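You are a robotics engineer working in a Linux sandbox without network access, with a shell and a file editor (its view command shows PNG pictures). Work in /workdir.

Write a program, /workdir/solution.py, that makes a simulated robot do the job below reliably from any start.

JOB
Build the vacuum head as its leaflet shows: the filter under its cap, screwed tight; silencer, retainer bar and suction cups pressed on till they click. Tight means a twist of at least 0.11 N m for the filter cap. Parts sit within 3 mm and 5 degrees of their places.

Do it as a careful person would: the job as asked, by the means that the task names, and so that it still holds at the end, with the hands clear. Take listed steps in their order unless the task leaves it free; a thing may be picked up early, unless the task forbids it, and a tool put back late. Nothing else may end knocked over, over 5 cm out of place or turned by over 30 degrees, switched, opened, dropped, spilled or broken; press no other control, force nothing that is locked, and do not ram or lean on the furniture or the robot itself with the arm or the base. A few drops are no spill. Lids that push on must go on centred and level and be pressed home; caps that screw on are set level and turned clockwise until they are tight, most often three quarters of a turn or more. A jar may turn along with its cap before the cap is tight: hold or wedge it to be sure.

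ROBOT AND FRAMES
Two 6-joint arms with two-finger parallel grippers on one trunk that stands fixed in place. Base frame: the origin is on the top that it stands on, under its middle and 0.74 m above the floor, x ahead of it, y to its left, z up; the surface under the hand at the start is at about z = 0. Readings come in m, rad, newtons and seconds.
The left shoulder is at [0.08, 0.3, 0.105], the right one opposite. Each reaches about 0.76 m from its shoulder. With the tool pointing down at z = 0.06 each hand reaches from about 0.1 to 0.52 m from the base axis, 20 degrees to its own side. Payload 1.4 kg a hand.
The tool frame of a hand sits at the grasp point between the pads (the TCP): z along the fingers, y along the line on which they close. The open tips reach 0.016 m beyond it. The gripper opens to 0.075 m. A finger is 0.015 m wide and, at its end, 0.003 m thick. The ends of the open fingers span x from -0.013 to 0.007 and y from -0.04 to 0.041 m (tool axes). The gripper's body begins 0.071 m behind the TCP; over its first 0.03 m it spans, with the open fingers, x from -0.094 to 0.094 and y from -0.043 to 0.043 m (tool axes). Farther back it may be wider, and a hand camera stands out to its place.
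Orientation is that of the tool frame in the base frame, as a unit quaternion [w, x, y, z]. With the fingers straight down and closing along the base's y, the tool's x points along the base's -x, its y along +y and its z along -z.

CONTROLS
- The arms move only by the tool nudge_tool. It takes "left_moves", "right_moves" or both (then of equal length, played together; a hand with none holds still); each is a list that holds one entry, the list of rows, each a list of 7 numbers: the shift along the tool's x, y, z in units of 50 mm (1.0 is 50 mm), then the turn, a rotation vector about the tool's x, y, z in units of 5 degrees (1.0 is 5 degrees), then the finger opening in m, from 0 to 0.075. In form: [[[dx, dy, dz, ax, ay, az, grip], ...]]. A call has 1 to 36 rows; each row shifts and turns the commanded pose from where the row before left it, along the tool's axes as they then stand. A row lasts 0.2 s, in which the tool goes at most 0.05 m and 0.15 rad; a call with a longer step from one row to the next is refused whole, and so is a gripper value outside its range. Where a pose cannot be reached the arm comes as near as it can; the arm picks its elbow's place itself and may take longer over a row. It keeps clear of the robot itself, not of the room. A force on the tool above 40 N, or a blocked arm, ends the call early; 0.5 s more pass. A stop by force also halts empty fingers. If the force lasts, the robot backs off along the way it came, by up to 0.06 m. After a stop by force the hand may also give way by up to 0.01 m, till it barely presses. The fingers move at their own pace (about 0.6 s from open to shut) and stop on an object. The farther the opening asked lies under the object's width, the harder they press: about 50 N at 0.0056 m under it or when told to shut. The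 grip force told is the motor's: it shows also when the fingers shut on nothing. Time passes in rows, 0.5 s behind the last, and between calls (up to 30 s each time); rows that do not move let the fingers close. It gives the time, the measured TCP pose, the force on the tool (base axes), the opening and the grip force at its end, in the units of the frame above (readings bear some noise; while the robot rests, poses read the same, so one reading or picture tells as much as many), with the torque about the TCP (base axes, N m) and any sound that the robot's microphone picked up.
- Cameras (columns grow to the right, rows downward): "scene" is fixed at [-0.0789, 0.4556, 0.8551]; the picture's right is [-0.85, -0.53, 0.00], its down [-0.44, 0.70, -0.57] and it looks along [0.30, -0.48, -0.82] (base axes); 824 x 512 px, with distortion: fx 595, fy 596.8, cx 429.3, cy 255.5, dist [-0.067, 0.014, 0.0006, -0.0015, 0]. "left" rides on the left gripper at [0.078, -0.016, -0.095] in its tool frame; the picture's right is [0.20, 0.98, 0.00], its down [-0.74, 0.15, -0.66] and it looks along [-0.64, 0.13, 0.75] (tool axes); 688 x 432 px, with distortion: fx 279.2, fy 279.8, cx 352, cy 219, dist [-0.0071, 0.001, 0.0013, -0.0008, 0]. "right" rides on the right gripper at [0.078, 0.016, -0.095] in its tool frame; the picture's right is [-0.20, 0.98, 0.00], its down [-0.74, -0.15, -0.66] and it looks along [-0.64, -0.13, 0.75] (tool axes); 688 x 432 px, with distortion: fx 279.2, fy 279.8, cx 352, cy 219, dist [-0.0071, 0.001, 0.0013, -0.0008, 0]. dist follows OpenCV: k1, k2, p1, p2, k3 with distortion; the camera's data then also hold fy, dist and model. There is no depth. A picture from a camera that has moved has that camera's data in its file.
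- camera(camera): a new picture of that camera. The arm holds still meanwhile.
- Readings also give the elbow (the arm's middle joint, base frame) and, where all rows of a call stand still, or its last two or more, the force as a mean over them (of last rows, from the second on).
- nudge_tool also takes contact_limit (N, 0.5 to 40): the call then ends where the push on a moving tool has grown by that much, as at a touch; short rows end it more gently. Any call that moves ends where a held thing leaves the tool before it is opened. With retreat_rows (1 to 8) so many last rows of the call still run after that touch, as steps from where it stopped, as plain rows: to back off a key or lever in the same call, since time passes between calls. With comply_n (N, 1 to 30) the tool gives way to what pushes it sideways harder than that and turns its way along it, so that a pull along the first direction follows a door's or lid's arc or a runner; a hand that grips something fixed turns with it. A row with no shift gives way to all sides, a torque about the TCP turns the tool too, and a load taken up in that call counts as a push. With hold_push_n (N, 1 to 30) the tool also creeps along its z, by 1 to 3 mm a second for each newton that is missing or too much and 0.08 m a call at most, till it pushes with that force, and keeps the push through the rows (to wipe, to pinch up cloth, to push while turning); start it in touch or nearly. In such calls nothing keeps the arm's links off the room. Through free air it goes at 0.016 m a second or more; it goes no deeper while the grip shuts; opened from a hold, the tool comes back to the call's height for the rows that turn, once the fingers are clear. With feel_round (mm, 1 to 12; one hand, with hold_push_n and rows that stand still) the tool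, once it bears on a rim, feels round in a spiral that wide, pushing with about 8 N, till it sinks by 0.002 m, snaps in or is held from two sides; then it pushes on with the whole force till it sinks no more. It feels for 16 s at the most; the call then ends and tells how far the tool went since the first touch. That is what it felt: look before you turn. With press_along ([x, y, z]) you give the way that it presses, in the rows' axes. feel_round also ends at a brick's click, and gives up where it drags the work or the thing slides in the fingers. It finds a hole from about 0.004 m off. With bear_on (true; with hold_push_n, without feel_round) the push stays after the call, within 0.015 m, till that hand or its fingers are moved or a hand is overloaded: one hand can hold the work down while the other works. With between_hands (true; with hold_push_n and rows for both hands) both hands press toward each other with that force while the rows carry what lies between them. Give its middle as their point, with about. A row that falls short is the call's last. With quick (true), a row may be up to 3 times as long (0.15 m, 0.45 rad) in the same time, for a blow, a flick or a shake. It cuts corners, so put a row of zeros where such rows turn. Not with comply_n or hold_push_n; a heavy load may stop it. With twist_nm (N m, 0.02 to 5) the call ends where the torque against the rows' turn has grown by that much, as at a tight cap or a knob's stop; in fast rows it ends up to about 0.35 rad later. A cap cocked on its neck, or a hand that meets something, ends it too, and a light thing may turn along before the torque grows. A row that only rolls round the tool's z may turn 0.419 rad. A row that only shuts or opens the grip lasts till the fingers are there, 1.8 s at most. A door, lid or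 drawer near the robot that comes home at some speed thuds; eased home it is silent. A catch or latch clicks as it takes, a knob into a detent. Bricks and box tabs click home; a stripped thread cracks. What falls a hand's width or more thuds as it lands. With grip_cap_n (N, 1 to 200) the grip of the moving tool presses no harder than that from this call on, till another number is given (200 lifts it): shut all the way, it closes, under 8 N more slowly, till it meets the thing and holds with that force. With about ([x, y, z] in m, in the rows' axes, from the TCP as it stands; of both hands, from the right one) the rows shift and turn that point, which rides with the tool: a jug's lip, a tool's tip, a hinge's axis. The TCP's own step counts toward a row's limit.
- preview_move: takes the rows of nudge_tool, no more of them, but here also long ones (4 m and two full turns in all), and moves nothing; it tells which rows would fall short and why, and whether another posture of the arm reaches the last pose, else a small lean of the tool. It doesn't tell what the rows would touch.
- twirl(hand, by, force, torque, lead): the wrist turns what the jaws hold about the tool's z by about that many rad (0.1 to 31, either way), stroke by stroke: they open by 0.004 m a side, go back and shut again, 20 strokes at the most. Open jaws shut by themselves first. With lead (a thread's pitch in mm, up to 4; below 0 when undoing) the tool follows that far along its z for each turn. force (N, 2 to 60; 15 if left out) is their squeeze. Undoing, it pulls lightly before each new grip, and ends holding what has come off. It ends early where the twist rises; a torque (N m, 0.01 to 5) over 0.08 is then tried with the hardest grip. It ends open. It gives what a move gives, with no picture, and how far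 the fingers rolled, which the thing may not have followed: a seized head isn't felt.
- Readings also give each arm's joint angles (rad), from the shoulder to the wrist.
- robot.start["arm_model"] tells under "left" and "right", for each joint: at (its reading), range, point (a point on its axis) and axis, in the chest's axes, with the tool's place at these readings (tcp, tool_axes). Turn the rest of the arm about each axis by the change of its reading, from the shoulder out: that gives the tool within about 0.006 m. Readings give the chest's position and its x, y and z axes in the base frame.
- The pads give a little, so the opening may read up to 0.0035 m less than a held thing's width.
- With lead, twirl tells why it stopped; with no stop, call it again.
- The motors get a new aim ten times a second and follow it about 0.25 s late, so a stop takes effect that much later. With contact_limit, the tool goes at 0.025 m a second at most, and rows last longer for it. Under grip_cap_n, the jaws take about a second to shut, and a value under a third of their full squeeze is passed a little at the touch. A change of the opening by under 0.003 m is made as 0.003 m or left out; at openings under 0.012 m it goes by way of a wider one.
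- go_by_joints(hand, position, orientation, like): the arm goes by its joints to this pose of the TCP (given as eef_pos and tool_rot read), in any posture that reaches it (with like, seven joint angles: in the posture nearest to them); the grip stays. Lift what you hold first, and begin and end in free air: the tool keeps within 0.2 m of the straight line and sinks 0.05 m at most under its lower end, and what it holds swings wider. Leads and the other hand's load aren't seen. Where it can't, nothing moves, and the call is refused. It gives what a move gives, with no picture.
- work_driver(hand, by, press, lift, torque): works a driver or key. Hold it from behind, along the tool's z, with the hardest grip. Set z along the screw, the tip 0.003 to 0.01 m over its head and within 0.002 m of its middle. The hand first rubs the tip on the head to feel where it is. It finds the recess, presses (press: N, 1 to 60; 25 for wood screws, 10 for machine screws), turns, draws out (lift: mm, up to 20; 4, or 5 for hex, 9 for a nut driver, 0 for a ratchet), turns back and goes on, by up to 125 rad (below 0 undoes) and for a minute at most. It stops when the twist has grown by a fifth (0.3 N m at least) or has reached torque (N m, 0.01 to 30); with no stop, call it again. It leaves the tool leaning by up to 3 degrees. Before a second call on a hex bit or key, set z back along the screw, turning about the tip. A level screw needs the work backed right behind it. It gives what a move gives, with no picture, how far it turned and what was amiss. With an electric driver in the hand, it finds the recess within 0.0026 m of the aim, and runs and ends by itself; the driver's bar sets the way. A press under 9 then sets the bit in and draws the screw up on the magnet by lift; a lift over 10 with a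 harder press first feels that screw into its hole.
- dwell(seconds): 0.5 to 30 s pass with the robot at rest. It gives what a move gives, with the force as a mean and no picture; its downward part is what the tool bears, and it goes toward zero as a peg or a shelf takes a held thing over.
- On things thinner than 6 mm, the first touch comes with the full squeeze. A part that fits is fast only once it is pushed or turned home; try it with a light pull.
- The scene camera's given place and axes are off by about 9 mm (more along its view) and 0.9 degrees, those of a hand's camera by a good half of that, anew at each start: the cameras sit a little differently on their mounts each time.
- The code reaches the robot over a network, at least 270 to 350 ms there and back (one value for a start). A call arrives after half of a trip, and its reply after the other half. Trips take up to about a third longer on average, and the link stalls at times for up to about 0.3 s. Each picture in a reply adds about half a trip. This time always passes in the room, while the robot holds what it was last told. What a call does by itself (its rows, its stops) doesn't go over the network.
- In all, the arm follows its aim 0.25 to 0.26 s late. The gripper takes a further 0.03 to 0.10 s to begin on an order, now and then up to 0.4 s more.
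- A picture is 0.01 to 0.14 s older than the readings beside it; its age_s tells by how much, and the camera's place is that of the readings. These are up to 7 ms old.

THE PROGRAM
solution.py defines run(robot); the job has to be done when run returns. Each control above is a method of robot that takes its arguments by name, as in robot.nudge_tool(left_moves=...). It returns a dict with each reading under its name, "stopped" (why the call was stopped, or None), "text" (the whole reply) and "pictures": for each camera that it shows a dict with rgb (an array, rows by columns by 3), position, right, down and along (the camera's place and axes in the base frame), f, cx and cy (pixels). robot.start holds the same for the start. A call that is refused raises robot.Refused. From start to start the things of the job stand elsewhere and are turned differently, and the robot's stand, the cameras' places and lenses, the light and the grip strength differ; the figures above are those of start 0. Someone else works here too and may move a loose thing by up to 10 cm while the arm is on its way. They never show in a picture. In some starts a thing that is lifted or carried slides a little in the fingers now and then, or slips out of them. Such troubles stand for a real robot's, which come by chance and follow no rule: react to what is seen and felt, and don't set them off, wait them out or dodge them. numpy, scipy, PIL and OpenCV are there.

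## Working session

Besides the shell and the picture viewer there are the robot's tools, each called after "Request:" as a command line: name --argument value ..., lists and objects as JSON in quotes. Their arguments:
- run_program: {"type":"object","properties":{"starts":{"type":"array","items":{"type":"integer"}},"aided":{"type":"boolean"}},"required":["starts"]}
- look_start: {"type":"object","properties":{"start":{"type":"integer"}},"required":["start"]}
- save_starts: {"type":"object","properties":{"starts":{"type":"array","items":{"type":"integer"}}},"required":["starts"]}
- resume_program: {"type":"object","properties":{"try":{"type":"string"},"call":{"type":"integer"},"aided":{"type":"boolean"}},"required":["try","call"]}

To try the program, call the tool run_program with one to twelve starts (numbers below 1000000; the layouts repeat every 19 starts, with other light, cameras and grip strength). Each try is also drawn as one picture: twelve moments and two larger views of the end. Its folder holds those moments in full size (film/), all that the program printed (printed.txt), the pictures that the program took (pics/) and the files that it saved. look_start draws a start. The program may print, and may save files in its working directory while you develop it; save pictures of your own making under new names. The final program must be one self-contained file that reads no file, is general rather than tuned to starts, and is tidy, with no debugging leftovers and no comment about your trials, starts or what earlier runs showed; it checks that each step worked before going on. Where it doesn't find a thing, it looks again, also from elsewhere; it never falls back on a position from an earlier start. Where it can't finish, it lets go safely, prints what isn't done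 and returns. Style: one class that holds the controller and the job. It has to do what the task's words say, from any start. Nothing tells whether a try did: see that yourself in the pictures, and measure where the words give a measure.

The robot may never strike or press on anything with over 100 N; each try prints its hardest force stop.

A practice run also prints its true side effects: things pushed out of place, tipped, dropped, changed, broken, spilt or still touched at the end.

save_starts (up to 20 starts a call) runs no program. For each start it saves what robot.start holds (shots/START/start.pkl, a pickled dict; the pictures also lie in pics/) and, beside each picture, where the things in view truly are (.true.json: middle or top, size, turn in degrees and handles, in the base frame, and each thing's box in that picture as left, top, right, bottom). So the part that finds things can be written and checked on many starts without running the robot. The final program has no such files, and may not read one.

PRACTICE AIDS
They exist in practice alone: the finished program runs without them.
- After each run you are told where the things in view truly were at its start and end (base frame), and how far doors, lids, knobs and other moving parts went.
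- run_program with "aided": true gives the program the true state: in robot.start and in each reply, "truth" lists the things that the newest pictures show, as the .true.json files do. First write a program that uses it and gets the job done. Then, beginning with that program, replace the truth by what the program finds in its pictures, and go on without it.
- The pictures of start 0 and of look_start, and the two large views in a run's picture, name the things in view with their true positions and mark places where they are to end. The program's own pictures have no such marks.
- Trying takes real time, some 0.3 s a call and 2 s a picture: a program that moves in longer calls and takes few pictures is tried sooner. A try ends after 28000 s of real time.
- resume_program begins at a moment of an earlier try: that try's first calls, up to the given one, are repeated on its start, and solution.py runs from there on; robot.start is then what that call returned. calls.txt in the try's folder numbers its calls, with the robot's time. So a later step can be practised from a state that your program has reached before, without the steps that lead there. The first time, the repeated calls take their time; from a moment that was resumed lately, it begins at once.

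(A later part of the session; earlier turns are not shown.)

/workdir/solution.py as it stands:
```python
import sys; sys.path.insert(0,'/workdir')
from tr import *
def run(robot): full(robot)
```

Request:
run_program --starts '[0,1]' --aided true

```text
start 0: the program ran to its end; ended at 1033 s after 467 calls; force stops 0; side effects: none; picture: runs/025_start0/film.png
truly, at the start (base frame, m): vacuum head body middle [0.314, 0.008, 0.039], turned -6.0 degrees; cup stem middle [0.156, 0.168, 0.027], turned -162.0 degrees; cup stem middle [0.264, 0.373, 0.027], turned -146.0 degrees; cup stem middle [0.209, 0.141, 0.027], turned 53.0 degrees; air filter middle [0.166, -0.107, 0.017], turned 59.0 degrees; retainer bar middle [0.275, 0.26, 0.02], turned -90.0 degrees; suction cup middle [0.246, -0.334, 0.012], turned 97.0 degrees; suction cup middle [0.293, -0.102, 0.012], turned -73.0 degrees; suction cup middle [0.221, -0.22, 0.02], turned -141.0 degrees; suction cup middle [0.274, -0.203, 0.02], turned 91.0 degrees; filter cap middle [0.321, -0.252, 0.022], turned -3.0 degrees; silencer middle [0.354, -0.19, 0.01], turned -161.0 degrees; stem board middle [0.24, 0.26, 0.013], turned -90.0 degrees; box leaflet middle [0.571, -0.412, 0.133], turned -90.0 degrees; cup board middle [0.24, -0.22, 0.01], turned -90.0 degrees; backup pack leaflet middle [0.571, 0.452, 0.133], turned -90.0 degrees
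truly, at the end (base frame, m): vacuum head body middle [0.314, 0.007, 0.039], turned -6.0 degrees; cup stem middle [0.352, -0.028, 0.076], turned 90.0 degrees; cup stem middle [0.325, -0.025, 0.076], turned -107.0 degrees; cup stem middle [0.297, -0.022, 0.076], turned 166.0 degrees; cup stem middle [0.269, -0.019, 0.076], turned -70.0 degrees; retainer bar middle [0.311, -0.024, 0.075], turned -6.0 degrees; suction cup middle [0.352, -0.028, 0.108], turned 19.0 degrees; suction cup middle [0.269, -0.019, 0.107], turned -77.0 degrees; suction cup middle [0.325, -0.025, 0.107], turned 144.0 degrees; suction cup middle [0.297, -0.022, 0.107], turned 146.0 degrees; filter cap middle [0.282, 0.042, 0.086], turned -68.0 degrees; silencer middle [0.357, 0.034, 0.077], turned 39.0 degrees; yellow t-shirt middle [0.265, 0.519, 0.011], its own corners (two of the hem, then the upper outer ends) [[0.385, 0.543, 0.013], [0.383, 0.478, 0.009], [0.297, 0.449, 0.009], [0.298, 0.592, 0.011]], the middle of its top edge [0.39, 0.522, 0.008], 27% lying open; teal t-shirt middle [0.315, -0.481, 0.011], its own corners (two of the hem, then the upper outer ends) [[0.435, -0.457, 0.013], [0.433, -0.522, 0.009], [0.347, -0.551, 0.009], [0.348, -0.408, 0.011]], the middle of its top edge [0.44, -0.478, 0.008], 28% lying open; stem board middle [0.24, 0.26, 0.013], turned -90.0 degrees; cup board middle [0.24, -0.22, 0.01], turned -90.0 degrees
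The vacuum head is built.

start 1: the program ran to its end; ended at 1422 s after 618 calls; force stops 0; side effects: none; picture: runs/025_start1/film.png
truly, at the start (base frame, m): vacuum head body middle [0.33, 0.077, 0.039], turned 88.0 degrees; cup stem middle [0.291, 0.451, 0.008], turned -12.0 degrees; cup stem middle [0.411, 0.381, 0.008], turned 68.0 degrees; cup stem middle [0.376, 0.229, 0.027], turned -148.0 degrees; cup stem middle [0.284, 0.26, 0.035], turned -145.0 degrees; air filter middle [0.336, -0.07, 0.025], turned 27.0 degrees; retainer bar middle [0.325, 0.31, 0.02], turned -90.0 degrees; suction cup middle [0.306, -0.129, 0.02], turned -74.0 degrees; suction cup middle [0.298, -0.187, 0.02], turned -32.0 degrees; suction cup middle [0.382, -0.26, 0.012], turned -137.0 degrees; filter cap middle [0.351, -0.124, 0.025], turned -163.0 degrees; silencer middle [0.304, -0.028, 0.01], turned 45.0 degrees; stem board middle [0.29, 0.31, 0.013], turned -90.0 degrees; teal t-shirt middle [0.365, -0.431, 0.011], its own corners (two of the hem, then the upper outer ends) [[0.485, -0.407, 0.013], [0.483, -0.472, 0.009], [0.397, -0.501, 0.009], [0.398, -0.358, 0.011]], the middle of its top edge [0.49, -0.428, 0.008], 28% lying open; cup board middle [0.287, -0.169, 0.01], turned -90.0 degrees; box leaflet middle [0.621, -0.362, 0.133], turned -90.0 degrees
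truly, at the end (base frame, m): vacuum head body middle [0.33, 0.077, 0.039], turned 88.0 degrees; cup stem middle [0.362, 0.117, 0.076], turned 104.0 degrees; cup stem middle [0.361, 0.089, 0.076], turned -138.0 degrees; cup stem middle [0.359, 0.034, 0.076], turned 121.0 degrees; cup stem middle [0.36, 0.061, 0.076], turned 137.0 degrees; retainer bar middle [0.361, 0.076, 0.075], turned 89.0 degrees; suction cup middle [0.359, 0.034, 0.107], turned 14.0 degrees; suction cup middle [0.36, 0.062, 0.107], turned -55.0 degrees; suction cup middle [0.361, 0.09, 0.107], turned -93.0 degrees; suction cup middle [0.362, 0.117, 0.107], turned 111.0 degrees; filter cap middle [0.298, 0.042, 0.086], turned -122.0 degrees; silencer middle [0.301, 0.118, 0.077], turned -46.0 degrees; stem board middle [0.29, 0.31, 0.013], turned -90.0 degrees; teal t-shirt middle [0.365, -0.431, 0.011], its own corners (two of the hem, then the upper outer ends) [[0.485, -0.407, 0.013], [0.483, -0.472, 0.009], [0.397, -0.501, 0.009], [0.398, -0.358, 0.011]], the middle of its top edge [0.49, -0.428, 0.008], 28% lying open; yellow t-shirt middle [0.315, 0.569, 0.011], its own corners (two of the hem, then the upper outer ends) [[0.435, 0.593, 0.013], [0.433, 0.528, 0.009], [0.347, 0.499, 0.009], [0.348, 0.642, 0.011]], the middle of its top edge [0.44, 0.572, 0.008], 28% lying open; cup board middle [0.287, -0.169, 0.01], turned -90.0 degrees
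  return _methods._mean(a, axis=axis, dtype=dtype,
  ret = ret.dtype.type(ret / rcount)
  ret = ret.dtype.type(ret / rcount)
filter cap: the body is no longer there
filter cap: the body is no longer there
stem: it has slid in the fingers
The vacuum head is built.
```

```bash
cd /workdir; cut -c1-230 runs/025_start0/out.txt | head -150
```

```text
=== step 0 filter call 2
#2 t3 cpu1 mount_part filter
  #2 t3 cpu1 survey
    #49 t95 cpu2 find_body L22
    map 2 2 [('reta', [261, 263, 20]), ('filt', [318, -248, 23]), ('suct', [270, -200, 20]), ('suct', [286, -99, 12]), ('suct', [217, -218, 20]), ('suct', [244, -332, 13]), ('stem', [317, 189, 27]), ('stem', [197, 143, 27]), ('ste
  #82 t180 cpu37 pick filter left T[ 0  1 34] 0.0180 0.0120
    close left True w 17.0 of 18.0 N 15.7 err [-0.2  0.4 -0.8] tilt 0 h 34 q0.99/80
  #89 t215 cpu37 insert filter filter T[272  46  99]
    #92 t221 cpu37 watch right A(3,) filter A(3,)
    held 2 [True, True] d [-0.4  0.  -1.1] ang 2.8 q0.84/81 at [-35.4  29.  107.5] true [-35.3  29.5 108. ] tilt 1
    lined 3 True miss [-0.  -0.5  0.1] at [-35.9  30.6  98.1] true [-35.4  30.5  98. ] tilt 2
    #100 t234 cpu38 lower left 0.0161
      #101 lag [ 0.  -0.  -0.4] z 110.3 F [-0.4 -0.2  0.1] Tz 0.02 w 0.017
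      #102 lag [-0.7  0.6 -0.3] z 106.4 F [ 0.7 -1.   0.5] Tz -0.01 w 0.017
      #103 lag [-0.4  0.4 -0.5] z 102.1 F [ 0.2 -0.7  0.3] Tz 0.03 w 0.017
      #104 lag [-0.5  0.1  0.3] z 98.9 F [ 0.1 -0.4  0.5] Tz 0.01 w 0.017
  seat offset -0.0001 q ['q0.67/96', 'q0.56/105', 'q0.53/117'] true [-35.4  30.5  82. ] tilt 0
=== step 1 filter cap call 108
#108 t245 cpu38 mount_part filter cap
  #108 t245 cpu39 pick filter cap right T[ 0  1 33] 0.0332 0.0120
    close right True w 33.3 of 33.2 N 18.4 err [-1.1  0.5 -1. ] tilt 30 h 33 q0.95/39
  #116 t267 cpu39 insert filter cap filter cap T[272  44  98]
    #119 t274 cpu39 watch left A(3,) filter cap A(3,)
    held 2 [True, True] d [-0.2 -0.2  3.4] ang 0.5 q0.96/114 at [-37.6  31.6 128.2] true [-37.5  31.3 128. ] tilt 1
    lined 3 True miss [0.1 0.3 0.3] at [-35.9  31.3 123.8] true [-35.4  30.5 123. ] tilt 0
    #127 t289 cpu40 lower right 0.0333
      #128 lag [-0.5  0.8  1.5] z 135.5 F [-0.  -0.3  0.2] Tz 0.04 w 0.0333
      #129 lag [-0.6  1.3  1.4] z 130.7 F [-0.2 -0.4  0.2] Tz -0.02 w 0.0333
      #130 lag [-0.8  0.7  0.2] z 124.7 F [0.6 0.  0.2] Tz -0.02 w 0.0333
      #131 lag [-0.6  1.1  1.3] z 121.0 F [-0.7  0.   0.1] Tz 0.02 w 0.0333
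      #132 lag [-0.4  0.6  1.3] z 116.2 F [0.5 0.6 0. ] Tz -0.01 w 0.0333
      #133 lag [-1.   1.3  1.5] z 111.7 F [0.4 0.  0.3] Tz 0.01 w 0.0333
      #134 lag [-0.8  0.8  1. ] z 106.4 F [0.8 0.1 0.5] Tz 0.01 w 0.0333
  seat offset 0.0050 q ['q0.94/124', 'q0.95/124', 'q0.95/124', 'q0.95/124', 'q0.35/124', 'q0.29/123', 'q0.25/122'] true [-35.4  30.5  90. ] tilt 0
  #138 t305 cpu40 screw_on filter cap
    #139 lag [ 0.6  1.5 -0.2] z 169.8 F [-0.2  0.   0.6] Tz -0.01 w 0.0403
    #140 lag [ 0.5 -0.5 -0. ] z 142.5 F [-0.1  0.3 -0.3] Tz 0.0 w 0.0448
    #141 lag [ 1.3 -0.3  0.4] z 141.4 F [-0.3 -0.8 -0.2] Tz 0.02 w 0.0448
    #143 lag [0.3 0.9 1.2] z 102.2 F [-0.4  0.8  0. ] Tz 0.0 w 0.0448
    #144 lag [0.1 0.4 0.2] z 101.2 F [ 0.1 -0.1  0.4] Tz -0.03 w 0.0329
    #146 lag [-1.2 -0.7 -0.4] z 100.6 F [ 1.  -0.7  0.7] Tz 0.01 w 0.0326
    #147 lag [ 0.4 -0.3 -0. ] z 101.0 F [ 0.3 -0.6  0.2] Tz 0.04 w 0.0455
    #148 lag [ 0.4  0.6 -0.5] z 100.0 F [1.1 0.1 0.1] Tz 0.01 w 0.0455
    #149 lag [ 0.3  1.  -0. ] z 100.4 F [-0.7  0.8  0.1] Tz 0.04 w 0.0326
    #151 lag [-1.2 -0.7 -0.7] z 99.7 F [ 0.1 -1.5  1.3] Tz 0.01 w 0.0326
    #152 lag [-0.3 -0.4 -0.3] z 100.1 F [ 0.2 -0.6  0. ] Tz -0.03 w 0.0455
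    #153 lag [ 0.9  1.3 -0.4] z 99.5 F [-0.1 -0.2  0.2] Tz -0.01 w 0.0455
    #154 lag [0.2 1.2 0.2] z 100.1 F [ 0.6 -0.2  1.1] Tz 0.02 w 0.0329
    #156 lag [-1.3 -0.9 -0.7] z 99.2 F [-0.3 -2.7  2.2] Tz 0.01 w 0.0329
    #157 lag [-0.2 -0.2 -0.5] z 99.4 F [-0.1  0.1  0.6] Tz -0.01 w 0.0448
    #158 lag [ 0.4  1.6 -1.1] z 98.1 F [ 2.1 -1.6  0.1] Tz 0.01 w 0.0448
    #159 lag [ 0.4  1.7 -0.6] z 98.7 F [-0.1  0.5  0.6] Tz 0.03 w 0.0329
    #161 lag [-1.5 -0.8 -1. ] z 98.3 F [ 0.6 -2.5  0.9] Tz 0.05 w 0.0329
    #162 lag [-0.5 -0.3 -0.8] z 98.4 F [-0.5 -0.1 -0.2] Tz 0.0 w 0.0451
    #163 lag [ 0.6  1.  -0.3] z 98.4 F [-0.3  0.8 -0.3] Tz -0.03 w 0.0451
    #164 lag [ 0.2  1.1 -0.4] z 98.3 F [-0.8  0.9  0. ] Tz 0.01 w 0.0333
    #166 lag [-1.3 -0.6 -1.3] z 97.5 F [ 0.3 -3.4  2. ] Tz 0.05 w 0.0333
    #167 lag [-0.7  0.8 -1.6] z 97.1 F [ 0.3 -0.8  0.1] Tz -0.04 w 0.0451
    #168 lag [ 1.3  1.3 -1.1] z 97.1 F [ 0.2  0.5 -0.8] Tz -0.02 w 0.0451
    #169 lag [ 0.4  1.6 -1.1] z 97.1 F [-0.4  0.5  0.2] Tz -0.01 w 0.0333
    #170 !! [] stopped in row 11 (left hand): the torque grew by the amount asked; the commanded pose is now the measured one
    #170 lag [0. 0. 0.] z 97.1 F [1.2 0.9 0.1] Tz -0.2 w 0.0329
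    #171 lag [ 0.1 -0.  -0. ] z 97.1 F [ 0.8 -0.6  0.4] Tz -0.02 w 0.0451
    #172 lag [-0.9 -0.  -0.5] z 97.5 F [ 0.8 -0.8  0.5] Tz 0.0 w 0.0451
    #173 lag [-0.7 -0.1 -0.4] z 97.6 F [0.4 0.2 0.7] Tz 0.01 w 0.0326
    #174 !! [] stopped in row 3 (left hand): the torque grew by the amount asked; the commanded pose is now the measured one
    #174 lag [0. 0. 0.] z 97.6 F [1.2 0.1 2.5] Tz -0.15 w 0.0326
    #175 lag [-0.1 -0.1 -0.2] z 97.4 F [ 1.1 -0.2  0.5] Tz 0.0 w 0.0455
    #176 lag [ 0.7  0.1 -0.3] z 97.7 F [-0.1  1.1  0.5] Tz 0.01 w 0.0455
    #177 lag [ 0.6  0.1 -0.2] z 97.8 F [ 0.3 -0.3  0. ] Tz 0.02 w 0.0455
    #178 lag [ 0.6  0.2 -0.6] z 137.4 F [-1.   0.7 -1.4] Tz 0.0 w 0.0455
  seat offset 0.0020 q ['q0.94/81', 'q0.96/81', 'q0.59/81', 'q0.43/81', 'q0.39/80', 'q0.34/83', 'q0.32/90'] true [-35.4  30.5  86. ] tilt 0
=== step 2 silencer call 179
#179 t447 cpu41 mount_part silencer
  #179 t447 cpu43 pick silencer right T[ 0 10 29] 0.0194 0.0120
    close right True w 18.5 of 19.4 N 32.3 err [ 0.1 -0.1 -0.6] tilt 60 h 29 q0.78/79
  #187 t465 cpu43 insert silencer silencer T[342  31  83]
    #190 t474 cpu43 watch left A(3,) silencer A(3,)
    held 2 [True, True] d [ 0.  -0.   3.1] ang 1.4 q0.89/105 at [40.2 32.3 98.5] true [39.9 31.3 98. ] tilt 2
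    lined 3 True miss [ 0.3 -0.1  0.6] at [40.3 30.9 92.1] true [40.  30.4 92. ] tilt 1
    #198 t487 cpu43 lower right 0.0141
      #199 lag [-0.4 -0.2  0.3] z 95.3 F [0.2 0.  0.3] Tz 0.0 w 0.0185
      #200 lag [-0.6 -0.1  1. ] z 91.3 F [-0.3 -0.1  0.3] Tz 0.01 w 0.0185
      #201 lag [ 0.2 -0.4  1.8] z 87.4 F [-0.3  0.3  0.7] Tz -0.01 w 0.0185
  #201 t494 cpu43 push silencer
    #202 lag [-0.3  0.1  1.3] z 86.9 F [0.1 0.1 0.5] Tz 0.02 w 0.0181
    #203 lag [14.5 15.1 25.1] z 84.6 F [0.7 0.9 6.8] Tz -0.01 w 0.0181
    #204 lag [23.  27.6 38.2] z 81.9 F [ 0.2 -0.1 11.9] Tz -0.02 w 0.0181
    #205 !! ['heard: snap'] None
    #205 lag [33.6 40.  49.3] z 78.9 F [ 4.3  5.  11.9] Tz 0.04 w 0.0181
    #206 lag [ 0.5 -0.3  0.3] z 85.8 F [ 0.  -0.5 -0.3] Tz -0.03 w 0.0181
  seat offset 0.0001 q ['q0.83/115', 'q0.58/124', 'q0.52/134'] true [39.9 31.3 77. ] tilt 0
=== step 3 stem call 210
#210 t506 cpu44 mount_part stem
  #210 t506 cpu49 pick stem left T[-1  1 39] 0.0120 0.0120
    close left True w 10.7 of 12.0 N 29.9 err [-0.3 -0.5 -0.4] tilt 0 h 39 q0.98/63
  #218 t532 cpu49 insert stem stem T[262 -16  89]
    #221 t540 cpu49 watch right A(3,) stem A(3,)
    held 2 [True, True] d [ 2.2 -0.2 -1.4] ang 1.7 q0.86/88 at [-39.7 -31.8 105.2] true [-39.9 -31.3 104. ] tilt 2
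    lined 1 True miss [0.1 0.4 0.8] at [-42.  -30.7  96.3] true [-42.  -30.6  95. ] tilt 1
    #225 t549 cpu49 lower left 0.0198
      #226 lag [-0.1  0.2  0.1] z 101.5 F [ 0.4 -0.9  0.2] Tz -0.01 w 0.0107
      #227 lag [-0.1  0.2  0.8] z 97.3 F [ 0.1 -0.5 -0. ] Tz 0.04 w 0.0107
      #228 lag [ 0.1 -0.1  0.2] z 91.7 F [-0.2 -0.1 -0.1] Tz 0.01 w 0.0107
      #229 lag [0.  0.3 0.8] z 87.3 F [ 0.1 -0.8  2.4] Tz 0.0 w 0.0107
  seat offset 0.0005 q ['q0.82/131', 'q0.81/131', 'q0.81/131'] true [-42.  -30.6  76. ] tilt 0
=== step 4 stem call 233
#233 t560 cpu50 mount_part stem
  #233 t560 cpu53 pick stem left T[-1 -1 39] 0.0120 0.0120
    close left True w 10.7 of 12.0 N 30.5 err [ 0.8 -0.2 -1. ] tilt 0 h 39 q0.97/61
  #242 t589 cpu53 insert stem stem T[288 -19  89]
    #245 t594 cpu53 watch right A(3,) stem A(3,)
    held 2 [True, True] d [-0.2  0.  -0.5] ang 0.8 q0.74/85 at [-13.3 -31.2 103.9] true [-12.9 -30.5 104. ] tilt 2
    lined 2 True miss [-0.1  0.5 -0.8] at [-14.1 -30.6  94.7] true [-13.9 -30.6  95. ] tilt 1
    #251 t606 cpu54 lower left 0.0182
      #252 lag [-0.4  0.1  0.1] z 102.0 F [ 1.7 -1.2  0.9] Tz -0.01 w 0.0107
      #253 lag [-0.2  0.4  0.2] z 97.5 F [ 0.7 -0.6 -0.2] Tz -0.03 w 0.0107
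      #254 lag [-0.2  0.4  0.5] z 93.3 F [ 0.3 -0.8  0.2] Tz -0.01 w 0.0107
      #255 lag [-0.9 -0.   0.2] z 88.4 F [ 0.9 -0.8  0.1] Tz -0.01 w 0.0107
  seat offset -0.0002 q ['q0.74/108', 'q0.80/132', 'q0.39/138'] true [-13.9 -30.6  76. ] tilt 0
=== step 5 stem call 259
#259 t617 cpu54 mount_part stem
  #259 t617 cpu56 pick stem left T[ 0  2 39] 0.0120 0.0120
    close left True w 10.7 of 12.0 N 29.9 err [ 0.5 -0.9 -1.7] tilt 15 h 39 q0.88/84
  #267 t641 cpu57 insert stem stem T[315 -20  89]
    #270 t648 cpu57 watch right A(3,) stem A(3,)
    held 2 [True, True] d [ 0.3  0.  -0.3] ang 0.5 q0.88/101 at [ 15.2 -30.7 105.1] true [ 15.3 -30.6 105. ] tilt 0
    lined 2 True miss [-0.2  0.1  0.6] at [ 13.9 -30.9  96. ] true [ 14.3 -30.7  96. ] tilt 0
    #276 t659 cpu57 lower left 0.0196
      #277 lag [-0.6  0.9 -0.1] z 102.8 F [ 0.6 -1.1 -0. ] Tz -0.01 w 0.0107
      #278 lag [-0.6  0.7  1.5] z 99.6 F [ 0.2 -0.2 -0.1] Tz 0.02 w 0.0107
      #279 lag [-1.   0.1  1.3] z 94.5 F [ 0.2 -0.2  0.2] Tz -0.02 w 0.0107
      #280 lag [-1.2  0.2  0.9] z 89.2 F [ 0.3 -0.1  0.5] Tz 0.03 w 0.0107
  seat offset -0.0002 q ['q0.87/134', 'q0.88/134', 'q0.58/137'] true [ 14.3 -30.7  76. ] tilt 0
=== step 6 stem call 284
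#284 t670 cpu57 mount_part stem
  #284 t670 cpu59 pick stem right T[ 0 -2 39] 0.0120 0.0120
    close right True w 10.7 of 12.0 N 29.6 err [-0.5 -0.4 -1.1] tilt 15 h 39 q0.93/91
  #292 t693 cpu60 insert stem stem T[343 -23  89]
    #295 t702 cpu60 watch left A(3,) stem A(3,)
    held 2 [True, True] d [ 0.4  0.1 -0.5] ang 1.0 q0.85/95 at [ 40.7 -30.5 104.1] true [ 41.3 -29.8 104. ] tilt 0
    lined 3 True miss [ 0.   0.3 -0.4] at [ 42.  -30.8  95.1] true [ 42.4 -30.7  94. ] tilt 1
    #303 t716 cpu60 lower right 0.0186
      #304 lag [-0.1 -0.3  0.3] z 102.5 F [1.2 0.6 0.7] Tz 0.03 w 0.0107
      #305 lag [-0.2 -0.1  1.4] z 99.0 F [0.2 0.1 0.1] Tz -0.02 w 0.0107
      #306 lag [-0.4 -0.7  0.5] z 93.4 F [0.9 0.4 0.1] Tz 0.01 w 0.0107
      #307 lag [ 0.  -0.5  1. ] z 89.3 F [0.1 0.5 0.4] Tz 0.02 w 0.0107
  seat offset -0.0007 q ['q0.90/110', 'q0.87/110', 'q0.55/122'] true [ 42.4 -30.7  76. ] tilt 0
=== step 7 retainer bar call 311
#311 t728 cpu61 mount_part retainer bar
```

View /workdir/runs/025_start0/film.png

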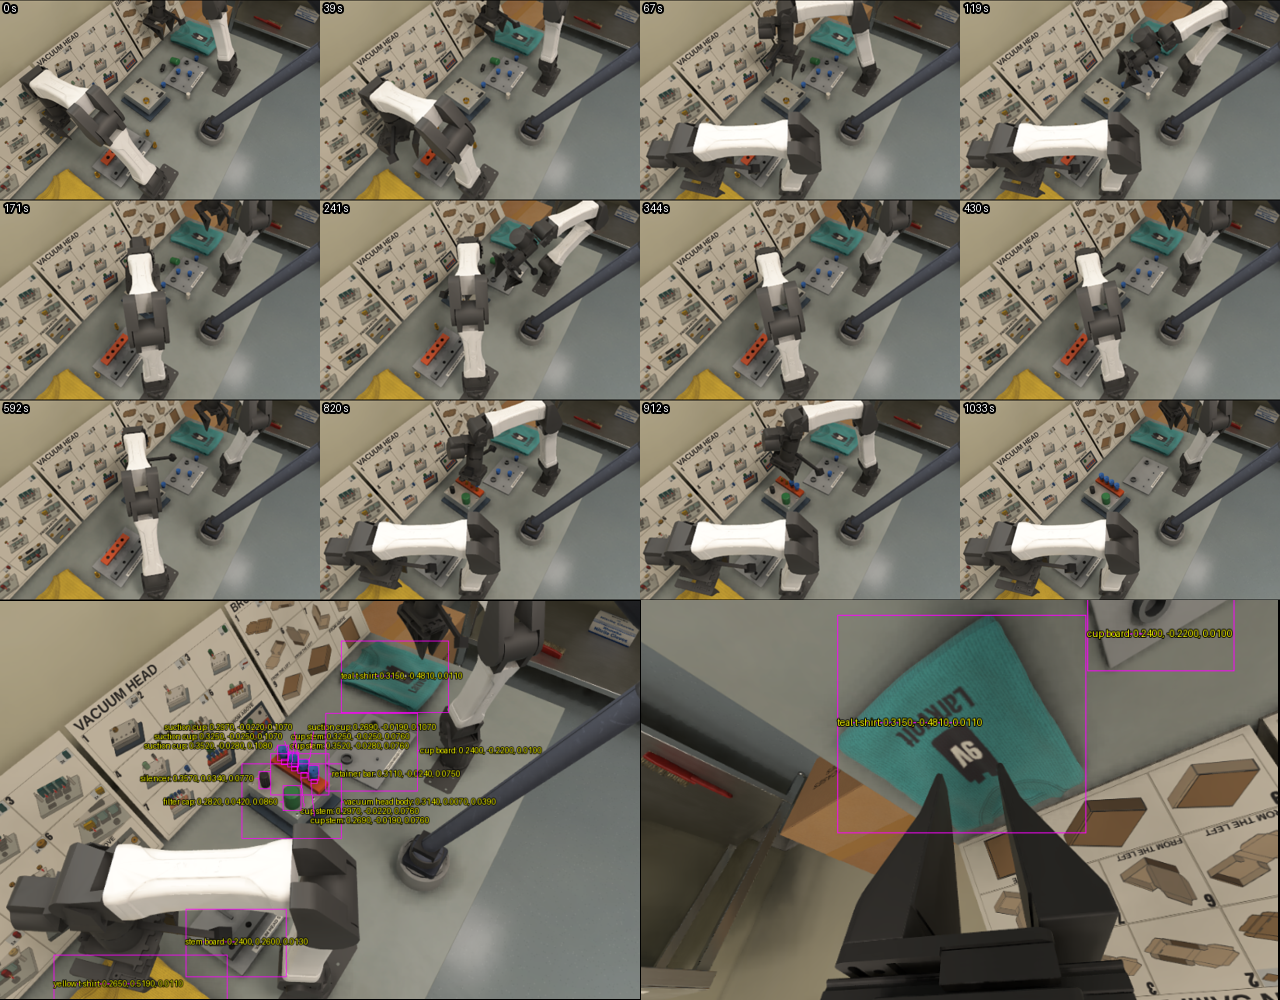

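```bash
cd /workdir; cat > lg.sh <<'E'
#!/bin/bash
# short log of a run
grep -v ' lag \[' runs/$1/out.txt | grep -v ' watch ' | grep -v ' lower ' | grep -v ' insert ' | grep -v ' mount_part ' | cut -c1-${2:-170}
E
chmod +x lg.sh; sed -n '150,400p' runs/025_start0/out.txt | grep -v 'watch\|insert' | cut -c1-170 | head -110
```

```text
#311 t728 cpu61 mount_part retainer bar
  #311 t728 cpu61 pick retainer bar left T[ 4  0 15] 0.0320 0.0120
    close left True w 31.4 of 32.0 N 49.5 err [-0.5  0.2 -1. ] tilt 15 h 15 q1.00/98
    held 2 [True, True] d [ 0.1 -0.   0.4] ang 0.3 q0.87/191 at [  1.  -31.3 120.5] true [  1.3 -31.  120. ] tilt 0
    lined 2 True miss [ 0.1 -0.3  0.4] at [  0.1 -31.3 112.9] true [  0.3 -31.1 113. ] tilt 0
    #328 t763 cpu61 lower left 0.0364
      #329 lag [-0.1  0.2 -0.5] z 118.1 F [ 0.8 -1.   0.4] Tz -0.03 w 0.0314
      #330 lag [-0. -0. -1.] z 113.0 F [ 0.3 -0.  -0.5] Tz 0.0 w 0.0314
      #331 lag [-0.   0.4 -1. ] z 108.5 F [ 0.6 -1.1  0. ] Tz 0.01 w 0.0314
      #332 lag [ 0.1  0.2 -0.9] z 104.0 F [ 0.5 -0.8 -0.3] Tz -0.02 w 0.0314
      #333 lag [-0.3  0.5 -1. ] z 99.4 F [-0.  -0.1 -0.2] Tz -0.01 w 0.0314
      #334 lag [ 0.   0.3 -0.4] z 95.4 F [-0.1 -0.1 -0.1] Tz -0.02 w 0.0314
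      #335 lag [-0.1  0.   0.1] z 91.4 F [ 0.3 -0.2 -0.1] Tz -0.01 w 0.0314
      #336 lag [-0.7 -0.1  0.2] z 86.9 F [-0.2 -0.3 -0.2] Tz -0.01 w 0.0314
  #336 t779 cpu61 push retainer bar
    #337 lag [-0.7  0.   0.1] z 86.8 F [ 0.1 -0.2  0. ] Tz 0.0 w 0.0314
    #338 lag [ 2.9 -5.3  3.5] z 85.5 F [ 1.2 -0.3  8.1] Tz -0.03 w 0.0314
    #339 lag [ 5.3 -8.7  6. ] z 85.0 F [-0.1  0.9  8.2] Tz -0.04 w 0.0314
    #340 lag [  8.  -11.5   8.1] z 84.3 F [ 0.3 -0.7 15.2] Tz 0.01 w 0.0314
    #341 lag [  9.6 -15.    9.9] z 83.4 F [ 0.7 -0.4 18.6] Tz -0.04 w 0.0314
    #342 !! ['heard: snap'] None
    #342 lag [ 12.4 -18.7  10.6] z 81.5 F [ 0.5 -0.6 20. ] Tz -0.13 w 0.0314
    #343 lag [-1.4 -0.5 -0.8] z 85.9 F [ 1.8 -1.8 -0.2] Tz 0.03 w 0.0314
  seat offset 0.0002 q ['q0.96/163', 'q0.96/163', 'q0.34/167', 'q0.14/205', 'q0.14/214', 'q0.11/221', 'q0.14/217'] true [  0.2 -30.1  75. ] tilt 0
=== step 8 suction cup call 347
#347 t794 cpu62 mount_part suction cup
  #347 t794 cpu65 pick suction cup right T[ 0 -2 24] 0.0208 0.0120
    close right True w 15.2 of 20.8 N 13.5 err [-1.1  0.2 -1.7] tilt 15 h 24 q0.98/52
    held 2 [True, True] d [ 0.2 -0.2  1.1] ang 0.8 q0.86/64 at [-42.7 -31.4 126.4] true [-43.  -30.7 126. ] tilt 1
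    lined 1 True miss [-0.3 -0.3 -0.3] at [-42.3 -31.3 118.7] true [-42.  -30.6 119. ] tilt 1
    #362 t830 cpu65 lower right 0.0068
      #363 lag [-0.5 -0.6  0.5] z 128.5 F [0.9 0.4 0.6] Tz 0.01 w 0.0196
      #364 lag [-0.1 -0.3  1. ] z 125.5 F [1.2 0.7 3.1] Tz 0.0 w 0.0196
  #364 t834 cpu65 push suction cup
    #365 lag [ 0.  -0.4  0.6] z 125.2 F [0.9 0.4 3.5] Tz 0.0 w 0.0196
    #366 lag [1.2 2.5 3.3] z 124.1 F [ 0.  -0.1  5.8] Tz -0.03 w 0.0196
    #367 lag [1.9 4.6 4.3] z 122.7 F [0.8 0.6 8.5] Tz 0.02 w 0.0196
    #368 lag [3.3 6.3 5.3] z 121.4 F [-0.4  0.3 10.8] Tz 0.03 w 0.0196
    #369 !! ['heard: snap'] None
    #369 lag [3.9 8.4 4.9] z 118.7 F [0.4 0.7 9.1] Tz 0.01 w 0.0196
    #370 lag [ 0.2 -0.7 -3. ] z 121.6 F [ 0.9  0.5 -8. ] Tz -0.03 w 0.0196
  seat offset -0.0003 q ['q0.95/120', 'q0.39/119'] true [-42.  -30.6 107. ] tilt 0
=== step 9 suction cup call 374
#374 t848 cpu65 mount_part suction cup
  #374 t848 cpu67 pick suction cup right T[-1  1 24] 0.0208 0.0120
    close right True w 15.5 of 20.8 N 12.3 err [ 0.9  0.  -1. ] tilt 15 h 24 q1.00/52
    held 2 [True, True] d [-1.5  0.2  0.8] ang 0.7 q0.97/67 at [-14.  -30.4 127. ] true [-14.  -29.6 127. ] tilt 1
    lined 2 True miss [-0.3 -0.   0.1] at [-14.2 -31.  119.1] true [-13.9 -30.6 119. ] tilt 1
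    #391 t887 cpu68 lower right 0.0072
      #392 lag [-0.7 -0.1  0.2] z 127.7 F [0.6 0.9 0.5] Tz 0.03 w 0.0196
      #393 lag [-0.7 -0.5  1.2] z 125.1 F [0.7 1.4 2.5] Tz 0.01 w 0.0196
  #393 t891 cpu68 push suction cup
    #394 lag [-0.6 -0.6  0.9] z 124.8 F [0.6 1.  3.2] Tz 0.03 w 0.0196
    #395 lag [0.8 2.  3.6] z 123.7 F [ 0.3 -0.   5.8] Tz 0.01 w 0.0196
    #396 lag [2.1 3.4 4.4] z 121.9 F [0.6 0.6 9.1] Tz -0.02 w 0.0196
    #397 lag [2.8 5.5 5.8] z 120.9 F [ 0.4  0.2 11.2] Tz 0.01 w 0.0196
    #398 !! ['heard: snap'] None
    #398 lag [4.5 6.4 5.3] z 117.9 F [ 0.7  0.9 10.2] Tz 0.01 w 0.0196
    #399 lag [ 0.1 -1.1 -3.3] z 120.6 F [ 0.1  0.6 -4.1] Tz 0.0 w 0.0196
  seat offset -0.0003 q ['q0.97/103', 'q0.39/108'] true [-13.9 -30.6 107. ] tilt 1
=== step 10 suction cup call 403
#403 t904 cpu68 mount_part suction cup
  #403 t904 cpu69 pick suction cup right T[ 0 -2 24] 0.0208 0.0120
    close right True w 15.5 of 20.8 N 12.7 err [-0.8  0.6  0.2] tilt 15 h 24 q1.00/50
    held 2 [True, True] d [ 0.3  0.1 -1.1] ang 0.0 q0.94/65 at [ 13.  -31.2 128.7] true [ 13.3 -30.8 128. ] tilt 1
    lined 2 True miss [0.2 0.3 0.9] at [ 14.2 -30.7 119.9] true [ 14.3 -30.7 120. ] tilt 0
    #420 t942 cpu70 lower right 0.0080
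      #421 lag [ 0.3 -0.2 -0.4] z 125.5 F [0.7 0.6 0.4] Tz -0.05 w 0.0192
      #422 lag [-1.  -0.5  1.2] z 123.1 F [-0.4 -0.6  2.3] Tz -0.01 w 0.0192
  #422 t946 cpu70 push suction cup
    #423 lag [-0.7 -0.7  1.2] z 123.1 F [-1.3 -1.3  0.7] Tz -0.02 w 0.0192
    #424 lag [1.  1.9 4.2] z 121.9 F [-0.4 -0.   6.7] Tz -0.03 w 0.0192
    #425 lag [2.5 3.8 5.3] z 120.3 F [-0.7 -0.7  7.8] Tz 0.0 w 0.0192
    #426 lag [3.5 5.1 7. ] z 119.4 F [ 0.4  0.1 11.4] Tz -0.02 w 0.0192
    #427 !! ['heard: snap'] None
    #427 lag [4.7 6.9 6.5] z 116.3 F [0.5 0.8 9.2] Tz -0.02 w 0.0192
    #428 lag [-0.5 -0.6 -2.4] z 119.5 F [ 0.  -0.4 -6.8] Tz -0.03 w 0.0192
  seat offset -0.0001 q ['q0.96/104', 'q0.38/107'] true [ 14.3 -30.7 107. ] tilt 1
=== step 11 suction cup call 432
#432 t960 cpu70 mount_part suction cup
  #432 t960 cpu70 pick suction cup right T[ 0 -2 24] 0.0208 0.0120
    close right True w 14.8 of 20.8 N 14.8 err [ 0.2  0.2 -0.8] tilt 15 h 24 q1.00/50
    held 2 [True, True] d [-0.1  0.   0.6] ang 0.8 q0.93/67 at [ 41.5 -30.8 127.1] true [ 41.5 -30.8 127. ] tilt 0
    lined 4 True miss [-0.3  0.7 -0.4] at [ 41.6 -30.3 118.6] true [ 42.3 -29.7 118. ] tilt 1
    #453 t1004 cpu71 lower right 0.0067
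      #454 lag [-1.5 -0.1  0.7] z 127.8 F [0.4 0.7 0.2] Tz 0.0 w 0.0196
      #455 lag [-1.3 -0.4  1.9] z 125.6 F [1.4 0.9 2.2] Tz 0.0 w 0.0196
  #455 t1008 cpu71 push suction cup
    #456 lag [-1.4 -0.3  1.9] z 125.7 F [ 0.3 -0.5  0.7] Tz -0.01 w 0.0196
    #457 lag [0.4 1.  4.2] z 123.5 F [1.1 0.5 6.3] Tz 0.01 w 0.0196
    #458 lag [1.5 3.1 5.9] z 122.4 F [1.  0.9 8.4] Tz 0.01 w 0.0196
    #459 lag [2.8 4.5 7.6] z 121.3 F [-0.   0.  10.4] Tz 0.01 w 0.0196
    #460 !! ['heard: snap'] None
    #460 lag [3.8 5.5 6.9] z 117.8 F [0.8 0.7 9.4] Tz 0.01 w 0.0196
    #461 lag [-1.5 -0.9 -1.5] z 122.2 F [ 2.2  1.9 -3.2] Tz -0.02 w 0.0196
  seat offset 0.0006 q ['q0.93/105', 'q0.93/105'] true [ 41.5 -30.8 108. ] tilt 1
END calls 467 t 1032.4 cpu 71.450447937
```

```bash
cd /workdir; ./lg.sh 025_start1 | head -90; ls -la --time-style=full-iso runs/025_start1/*.pkl runs/025_start0/*.pkl | awk '{print $7,$9}' | sort
```

```text
=== step 0 filter call 2
  #2 t4 cpu1 survey
    #49 t98 cpu2 find_body L22
    map 2 2 [('reta', [324, 315, 20]), ('filt', [356, -120, 25]), ('suct', [303, -184, 20]), ('suct', [388, -256, 12]), ('suct', [311, -126, 20]), ('suct', [282, -284, 12
  #82 t185 cpu38 pick filter left T[-2  0 34] 0.0180 0.0120
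    close left True w 17.1 of 18.0 N 10.7 err [-0.5 -0.2 -1.2] tilt 15 h 34 q0.81/88
    held 2 [True, True] d [ 0.4 -0.2 -1.3] ang 1.9 q0.92/95 at [-37.8  30.5 107.2] true [-37.1  30.7 107. ] tilt 1
    lined 4 True miss [ 0.5 -0.1  0.2] at [-36.1  30.5  98.2] true [-36.1  30.8  98. ] tilt 1
  seat offset 0.0005 q ['q0.87/103', 'q0.88/103', 'q0.44/160'] true [-36.1  30.8  82. ] tilt 0
=== step 1 filter cap call 110
  #110 t260 cpu41 pick filter cap right T[  0 -10  16] 0.0332 0.0120
    close right True w 32.4 of 33.2 N 18.5 err [-1.5  0.4 -0.7] tilt 75 h 16 q0.90/87
    held 2 [True, True] d [ 2.4  0.1 -0.2] ang 2.5 q0.72/114 at [-36.3  31.7 128.8] true [-35.1  31.8 129. ] tilt 2
    SETBACK the body is no longer there
  SETBACK the body is no longer there
    held 2 [True, True] d [ 0.   0.1 -0.4] ang 0.7 q0.72/107 at [-35.7  30.1 131.6] true [-35.1  30.8 131. ] tilt 1
    lined 4 True miss [-0.1  0.6  1.3] at [-35.5  31.2 124.8] true [-35.2  32.8 125. ] tilt 1
      -> False
    held 2 [True, True] d [ 0.4  0.  -0.3] ang 3.0 q0.74/101 at [-35.8  31.8 122.9] true [-34.2  32.8 123. ] tilt 1
    SETBACK the body is no longer there
  SETBACK the body is no longer there
#157 t356 cpu43 set_down filter cap
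  #159 !! [] stopped in row 10 (right hand): the force on the tool changed by as much as was asked; the commanded pose now lies on the row's line, as far along as the too
  #161 t371 cpu45 survey
    #205 t467 cpu48 find_body L20
    map 2 2 [('reta', [324, 314, 19]), ('filt', [147, -135, 17]), ('suct', [303, -184, 20]), ('suct', [387, -256, 12]), ('suct', [281, -284, 13]), ('suct', [310, -126, 20
  #205 t467 cpu70 pick filter cap right T[  0 -10  20] 0.0332 0.0120
    close right True w 32.4 of 33.2 N 18.5 err [ 0.4 -0.  -0.6] tilt 75 h 20 q0.83/86
    held 2 [True, True] d [-1.2  0.2  0.4] ang 1.2 q0.73/107 at [-35.   32.3 131.9] true [-34.2  32.8 132. ] tilt 1
    lined 2 True miss [-0.4 -0.2  0.1] at [-36.3  31.4 123.6] true [-36.2  32.8 123. ] tilt 1
  seat offset 0.0051 q ['q0.82/156', 'q0.83/156', 'q0.83/156', 'q0.45/157', 'q0.35/162', 'q0.27/162', 'q0.25/161'] true [-36.1  30.8  90. ] tilt 0
  #232 t541 cpu71 screw_on filter cap
    #264 !! [] stopped in row 12 (left hand): the torque grew by the amount asked; the commanded pose is now the measured one
    #268 !! [] stopped in row 3 (left hand): the torque grew by the amount asked; the commanded pose is now the measured one
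  seat offset 0.0009 q ['q1.00/81', 'q1.00/81', 'q0.63/81', 'q0.46/81', 'q0.42/81', 'q0.32/84', 'q0.27/86'] true [-36.1  30.8  86. ] tilt 0
=== step 2 silencer call 273
  #273 t687 cpu75 pick silencer right T[  0 -10  14] 0.0194 0.0120
    close right True w 18.3 of 19.4 N 35.6 err [-0.1  0.1 -0.2] tilt 90 h 14 q0.80/81
  #281 t709 cpu75 hand_over silencer silencer
    held 2 ['-', '-'] d [-0.8  0.  -0.4] ang 0.9 q0.85/108 at [-90.2  51.2 130.9] true [-88.8  50.9 131. ] tilt 51
    close left True w 18.3 of 19.4 N 34.5 err [ 0.4  0.6 -0.9] tilt 15 h 44 q0.90/51
    held 2 [True, True] d [-1.9  0.   0.2] ang 0.2 q0.75/84 at [40.4 29.5 99.4] true [41.  29.4 99. ] tilt 0
    lined 3 True miss [ 0.1 -0.1  1.2] at [39.9 30.9 92.7] true [40.  30.4 92. ] tilt 0
  #307 t772 cpu78 push silencer
    #311 !! ['heard: snap'] None
  seat offset -0.0023 q ['q0.93/98', 'q0.82/123', 'q0.81/125'] true [40.  30.4 77. ] tilt 0
=== step 3 stem call 316
  #316 t784 cpu81 pick stem left T[-2  0 39] 0.0120 0.0120
    close left True w 10.8 of 12.0 N 30.9 err [-0.1 -0.2 -0.6] tilt 15 h 39 q0.94/88
    held 2 [True, True] d [ 0.2 -0.1 -0.6] ang 1.0 q0.86/98 at [-42.5 -31.5 105. ] true [-42.9 -31.5 104. ] tilt 0
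    lined 4 True miss [-0.5  1.2 -0.4] at [-40.7 -30.6  95.1] true [-41.  -30.4  94. ] tilt 1
  seat offset -0.0006 q ['q0.93/122', 'q0.94/130', 'q0.83/139'] true [-42.  -30.5  76. ] tilt 0
=== step 4 stem call 345
  #345 t843 cpu84 pick stem left T[-2  0 39] 0.0120 0.0120
    close left True w 10.8 of 12.0 N 31.4 err [ 1.3  0.4 -1.1] tilt 15 h 39 q0.75/77
    held 2 [True, True] d [-1.2  0.  -0.2] ang 0.5 q0.85/94 at [-15.4 -30.2 103. ] true [-14.9 -30.5 102. ] tilt 1
    lined 1 True miss [0.3 0.1 1.8] at [-14.  -31.2  97.3] true [-14.9 -31.5  96. ] tilt 1
  seat offset -0.0009 q ['q0.76/117', 'q0.75/117', 'q0.36/138'] true [-13.9 -31.5  76. ] tilt 0
=== step 5 stem call 369
  #369 t892 cpu86 pick stem left T[  0 -10   2] 0.0098 0.0120
    close left True w 15.0 of 9.8 N 34.4 err [-0.   0.2  0.4] tilt 90 h 2 q0.85/82
  #377 t911 cpu86 hand_over stem stem
    held 2 ['-', '-'] d [ 0.8  0.1 -1.9] ang 0.8 q0.84/128 at [-51.1 156.7 137.2] true [-49.5 157.4 138. ] tilt 34
    close right True w 10.8 of 12.0 N 31.2 err [ 0.6  0.1 -1.6] tilt 30 h 41 q0.88/85
    held 2 [True, True] d [-1.  -0.1  1.8] ang 2.6 q0.75/118 at [ 14.6 -31.8 103.2] true [ 14.1 -31.5 103. ] tilt 2
    lined 4 True miss [-1.3 -0.8 -1.3] at [ 13.3 -29.9  94.2] true [ 13.  -29.6  94. ] tilt 0
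  seat offset -0.0002 q ['q0.80/150', 'q0.81/150', 'q0.24/160'] true [ 14.1 -30.5  76. ] tilt 0
=== step 6 stem call 409
  #409 t977 cpu89 pick stem left T[  0 -10   2] 0.0098 0.0120
    close left True w 8.4 of 9.8 N 43.5 err [-0.3  0.2 -1.4] tilt 90 h 2 q0.80/54
  #417 t1002 cpu90 hand_over stem stem
    held 2 ['-', '-'] d [-9.7  0.5 -3.8] ang 8.2 q0.93/90 at [-179.6   87.8  138.8] true [-179.2   88.8  138. ] tilt 33
    SETBACK it has slid in the fingers
  SETBACK it has slid in the fingers
  #422 t1019 cpu92 hand_over stem stem
    held 2 ['-', '-'] d [-0.  -0.1  0.9] ang 1.4 q0.90/88 at [-45.6 117.5 135.4] true [-44.1 117.5 135. ] tilt 31
    close right True w 10.8 of 12.0 N 30.0 err [-0.9 -0.1 -0.5] tilt 30 h 41 q0.90/86
    held 2 [True, True] d [-0.7  0.1  0.1] ang 1.6 q0.83/95 at [ 42.2 -31.2 104.1] true [ 42.1 -31.5 103. ] tilt 1
    lined 4 True miss [-0.4  0.2 -1.1] at [ 42.1 -30.7  94.3] true [ 42.1 -31.5  93. ] tilt 1
  seat offset -0.0009 q ['q0.90/105', 'q0.90/111', 'q0.29/139'] true [ 42.1 -30.5  76. ] tilt 0
=== step 7 retainer bar call 455
  #455 t1085 cpu94 pick retainer bar left T[-4  0 15] 0.0320 0.0120
    close left True w 31.5 of 32.0 N 40.1 err [-0.5 -1.3  0.2] tilt 30 h 15 q1.00/105
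    held 2 [True, True] d [ 1.  -0.2 -0.1] ang 0.5 q0.81/167 at [ -0.  -30.9 121.5] true [  0.1 -31.  121. ] tilt 1
    lined 1 True miss [-0.3  0.1  0.1] at [  0.1 -30.8 112.6] true [  0.1 -31.  113. ] tilt 0
  #479 t1144 cpu95 push retainer bar
    #484 !! ['heard: snap'] None
  seat offset 0.0000 q ['q0.97/150', 'q0.97/152', 'q0.51/146', 'q0.38/151', 'q0.08/224', 'q0.09/226', 'q0.17/215'] true [  0.1 -31.   75. ] tilt 0
=== step 8 suction cup call 489
  #489 t1159 cpu98 pick suction cup left T[ 0  2 24] 0.0208 0.0120
20:51:01.019670916 runs/025_start0/s0.pkl
20:51:01.099764106 runs/025_start1/s0.pkl
20:54:59.392979920 runs/025_start0/s1.pkl
20:55:06.436980256 runs/025_start1/s1.pkl
20:57:58.392988477 runs/025_start0/s2.pkl
20:59:01.748991506 runs/025_start0/s3.pkl
20:59:57.260994160 runs/025_start0/s4.pkl
21:00:49.768996670 runs/025_start0/s5.pkl
21:01:47.944999451 runs/025_start0/s6.pkl
21:02:07.389000381 runs/025_start1/s2.pkl
21:02:47.265002287 runs/025_start0/s7.pkl
21:03:58.297005683 runs/025_start1/s3.pkl
21:04:08.893006189 runs/025_start0/s8.pkl
21:04:50.605008183 runs/025_start1/s4.pkl
21:05:12.461009228 runs/025_start0/s9.pkl
21:05:32.625010192 runs/025_start1/s5.pkl
21:06:16.069012269 runs/025_start0/s10.pkl
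21:06:43.181013565 runs/025_start1/s6.pkl
21:07:26.901015655 runs/025_start0/s11.pkl
21:08:50.181019637 runs/025_start1/s7.pkl
21:08:51.633019706 runs/025_start0/end.pkl
21:08:51.641019706 runs/025_start0/log.pkl
21:10:21.589024006 runs/025_start1/s8.pkl
21:11:49.933028230 runs/025_start1/s9.pkl
21:13:07.725031949 runs/025_start1/s10.pkl
21:14:33.489036049 runs/025_start1/s11.pkl
21:16:14.501040878 runs/025_start1/end.pkl
21:16:14.529040879 runs/025_start1/log.pkl
```

```bash
cd /workdir; sed -n 16,62p runs/025_start1/out.txt | cut -c1-170; ls -la --time-style=full-iso runs/023_start10*/survey.pkl runs/023_start10*/solution.py | awk '{print $7,$9}'; cat t14.py
```

```text
      #106 lag [0.1 0.4 1.4] z 97.5 F [ 0.1 -0.6  1.8] Tz -0.02 w 0.0171
  seat offset 0.0005 q ['q0.87/103', 'q0.88/103', 'q0.44/160'] true [-36.1  30.8  82. ] tilt 0
=== step 1 filter cap call 110
#110 t260 cpu39 mount_part filter cap
  #110 t260 cpu41 pick filter cap right T[  0 -10  16] 0.0332 0.0120
    close right True w 32.4 of 33.2 N 18.5 err [-1.5  0.4 -0.7] tilt 75 h 16 q0.90/87
  #118 t282 cpu41 insert filter cap filter cap T[292  39  81]
    #121 t290 cpu41 watch left A(3,) filter cap A(3,)
    held 2 [True, True] d [ 2.4  0.1 -0.2] ang 2.5 q0.72/114 at [-36.3  31.7 128.8] true [-35.1  31.8 129. ] tilt 2
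    SETBACK the body is no longer there
  SETBACK the body is no longer there
#131 t308 cpu42 mount_part filter cap
  #131 t308 cpu42 insert filter cap filter cap T[293  40  83]
    #135 t319 cpu42 watch left A(3,) filter cap A(3,)
    held 2 [True, True] d [ 0.   0.1 -0.4] ang 0.7 q0.72/107 at [-35.7  30.1 131.6] true [-35.1  30.8 131. ] tilt 1
    lined 4 True miss [-0.1  0.6  1.3] at [-35.5  31.2 124.8] true [-35.2  32.8 125. ] tilt 1
    #145 t336 cpu42 lower right 0.0343
      #146 lag [-0.   0.3  0.6] z 117.3 F [-0.2 -0.1  0.4] Tz 0.02 w 0.0324
      #147 lag [-0.1 -0.  -0.1] z 111.8 F [-0.1 -0.   0.6] Tz 0.0 w 0.0324
      #148 lag [-0.2 -0.4 -0.7] z 106.3 F [-0.2 -0.5  0.4] Tz -0.02 w 0.0324
      #149 lag [ 0.  -0.2 -0.2] z 101.9 F [-0.  -0.   0.1] Tz 0.0 w 0.0324
      #150 lag [ 0.7  0.1 -0.4] z 96.8 F [-0.2 -0.2  0.6] Tz -0.04 w 0.0324
      #151 lag [1.3 0.  2. ] z 94.3 F [-0.6 -0.6  1.7] Tz -0.02 w 0.0324
      #152 lag [1.3 1.9 6.7] z 94.1 F [-0.2 -0.4  2.9] Tz -0.04 w 0.0324
      -> False
    held 2 [True, True] d [ 0.4  0.  -0.3] ang 3.0 q0.74/101 at [-35.8  31.8 122.9] true [-34.2  32.8 123. ] tilt 1
    SETBACK the body is no longer there
  SETBACK the body is no longer there
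#157 t356 cpu43 set_down filter cap
  #159 !! [] stopped in row 10 (right hand): the force on the tool changed by as much as was asked; the commanded pose now lies on the row's line, as far along as the too
#161 t371 cpu45 mount_part filter cap
  #161 t371 cpu45 survey
    #205 t467 cpu48 find_body L20
    map 2 2 [('reta', [324, 314, 19]), ('filt', [147, -135, 17]), ('suct', [303, -184, 20]), ('suct', [387, -256, 12]), ('suct', [281, -284, 13]), ('suct', [310, -126, 20
  #205 t467 cpu70 pick filter cap right T[  0 -10  20] 0.0332 0.0120
    close right True w 32.4 of 33.2 N 18.5 err [ 0.4 -0.  -0.6] tilt 75 h 20 q0.83/86
  #212 t506 cpu71 insert filter cap filter cap T[292  39  85]
    #215 t513 cpu71 watch left A(3,) filter cap A(3,)
    held 2 [True, True] d [-1.2  0.2  0.4] ang 1.2 q0.73/107 at [-35.   32.3 131.9] true [-34.2  32.8 132. ] tilt 1
    lined 2 True miss [-0.4 -0.2  0.1] at [-36.3  31.4 123.6] true [-36.2  32.8 123. ] tilt 1
    #221 t524 cpu71 lower right 0.0331
      #222 lag [-1.4 -0.1 -1.4] z 115.7 F [-0.3  0.1  0.6] Tz -0.02 w 0.0324
      #223 lag [-1.5 -0.2 -0.6] z 111.8 F [ 0.1 -0.3  0.4] Tz 0.0 w 0.0324
      #224 lag [-0.2 -0.9 -0.5] z 107.2 F [-0.2 -0.6  0.5] Tz 0.0 w 0.0324
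      #225 lag [-0.5 -0.8 -0.2] z 102.8 F [-0.5 -0.2  0. ] Tz -0.01 w 0.0324
      #226 lag [-0.5 -0.1 -0.8] z 97.4 F [ 0.  -0.   0.4] Tz 0.0 w 0.0324
      #227 lag [ 0.3 -0.2  1.2] z 94.6 F [-0.4 -0.1  0.6] Tz 0.01 w 0.0324
19:59:07.358792727 runs/023_start101/solution.py
20:02:12.184828507 runs/023_start101/survey.pkl
19:59:34.144144650 runs/023_start102/solution.py
20:02:44.444830049 runs/023_start102/survey.pkl
19:59:06.312994169 runs/023_start103/solution.py
20:02:24.732829107 runs/023_start103/survey.pkl
19:59:31.139944144 runs/023_start104/solution.py
20:02:40.936829882 runs/023_start104/survey.pkl
19:59:35.217871470 runs/023_start105/solution.py
20:02:43.504830005 runs/023_start105/survey.pkl
19:59:13.507628999 runs/023_start106/solution.py
20:02:37.512829718 runs/023_start106/survey.pkl
19:59:04.477670984 runs/023_start107/solution.py
20:02:07.716828294 runs/023_start107/survey.pkl
from harness import *
b=Dev.load(None,sys.argv[1]); vs=b.shots[eval('slice(%s)'%sys.argv[2])] if len(sys.argv)>2 else b.shots
ims=[]
for v in vs:
    im=cv2.resize(v.rgb[::-1,::-1],None,fx=0.72,fy=0.72,interpolation=cv2.INTER_AREA); cv2.putText(im,'%d %s'%(v.call,v.hand),(5,15),0,0.5,(255,0,0)); ims.append(im)
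sheet(ims,3,'tmp/m.png',1.3)
```

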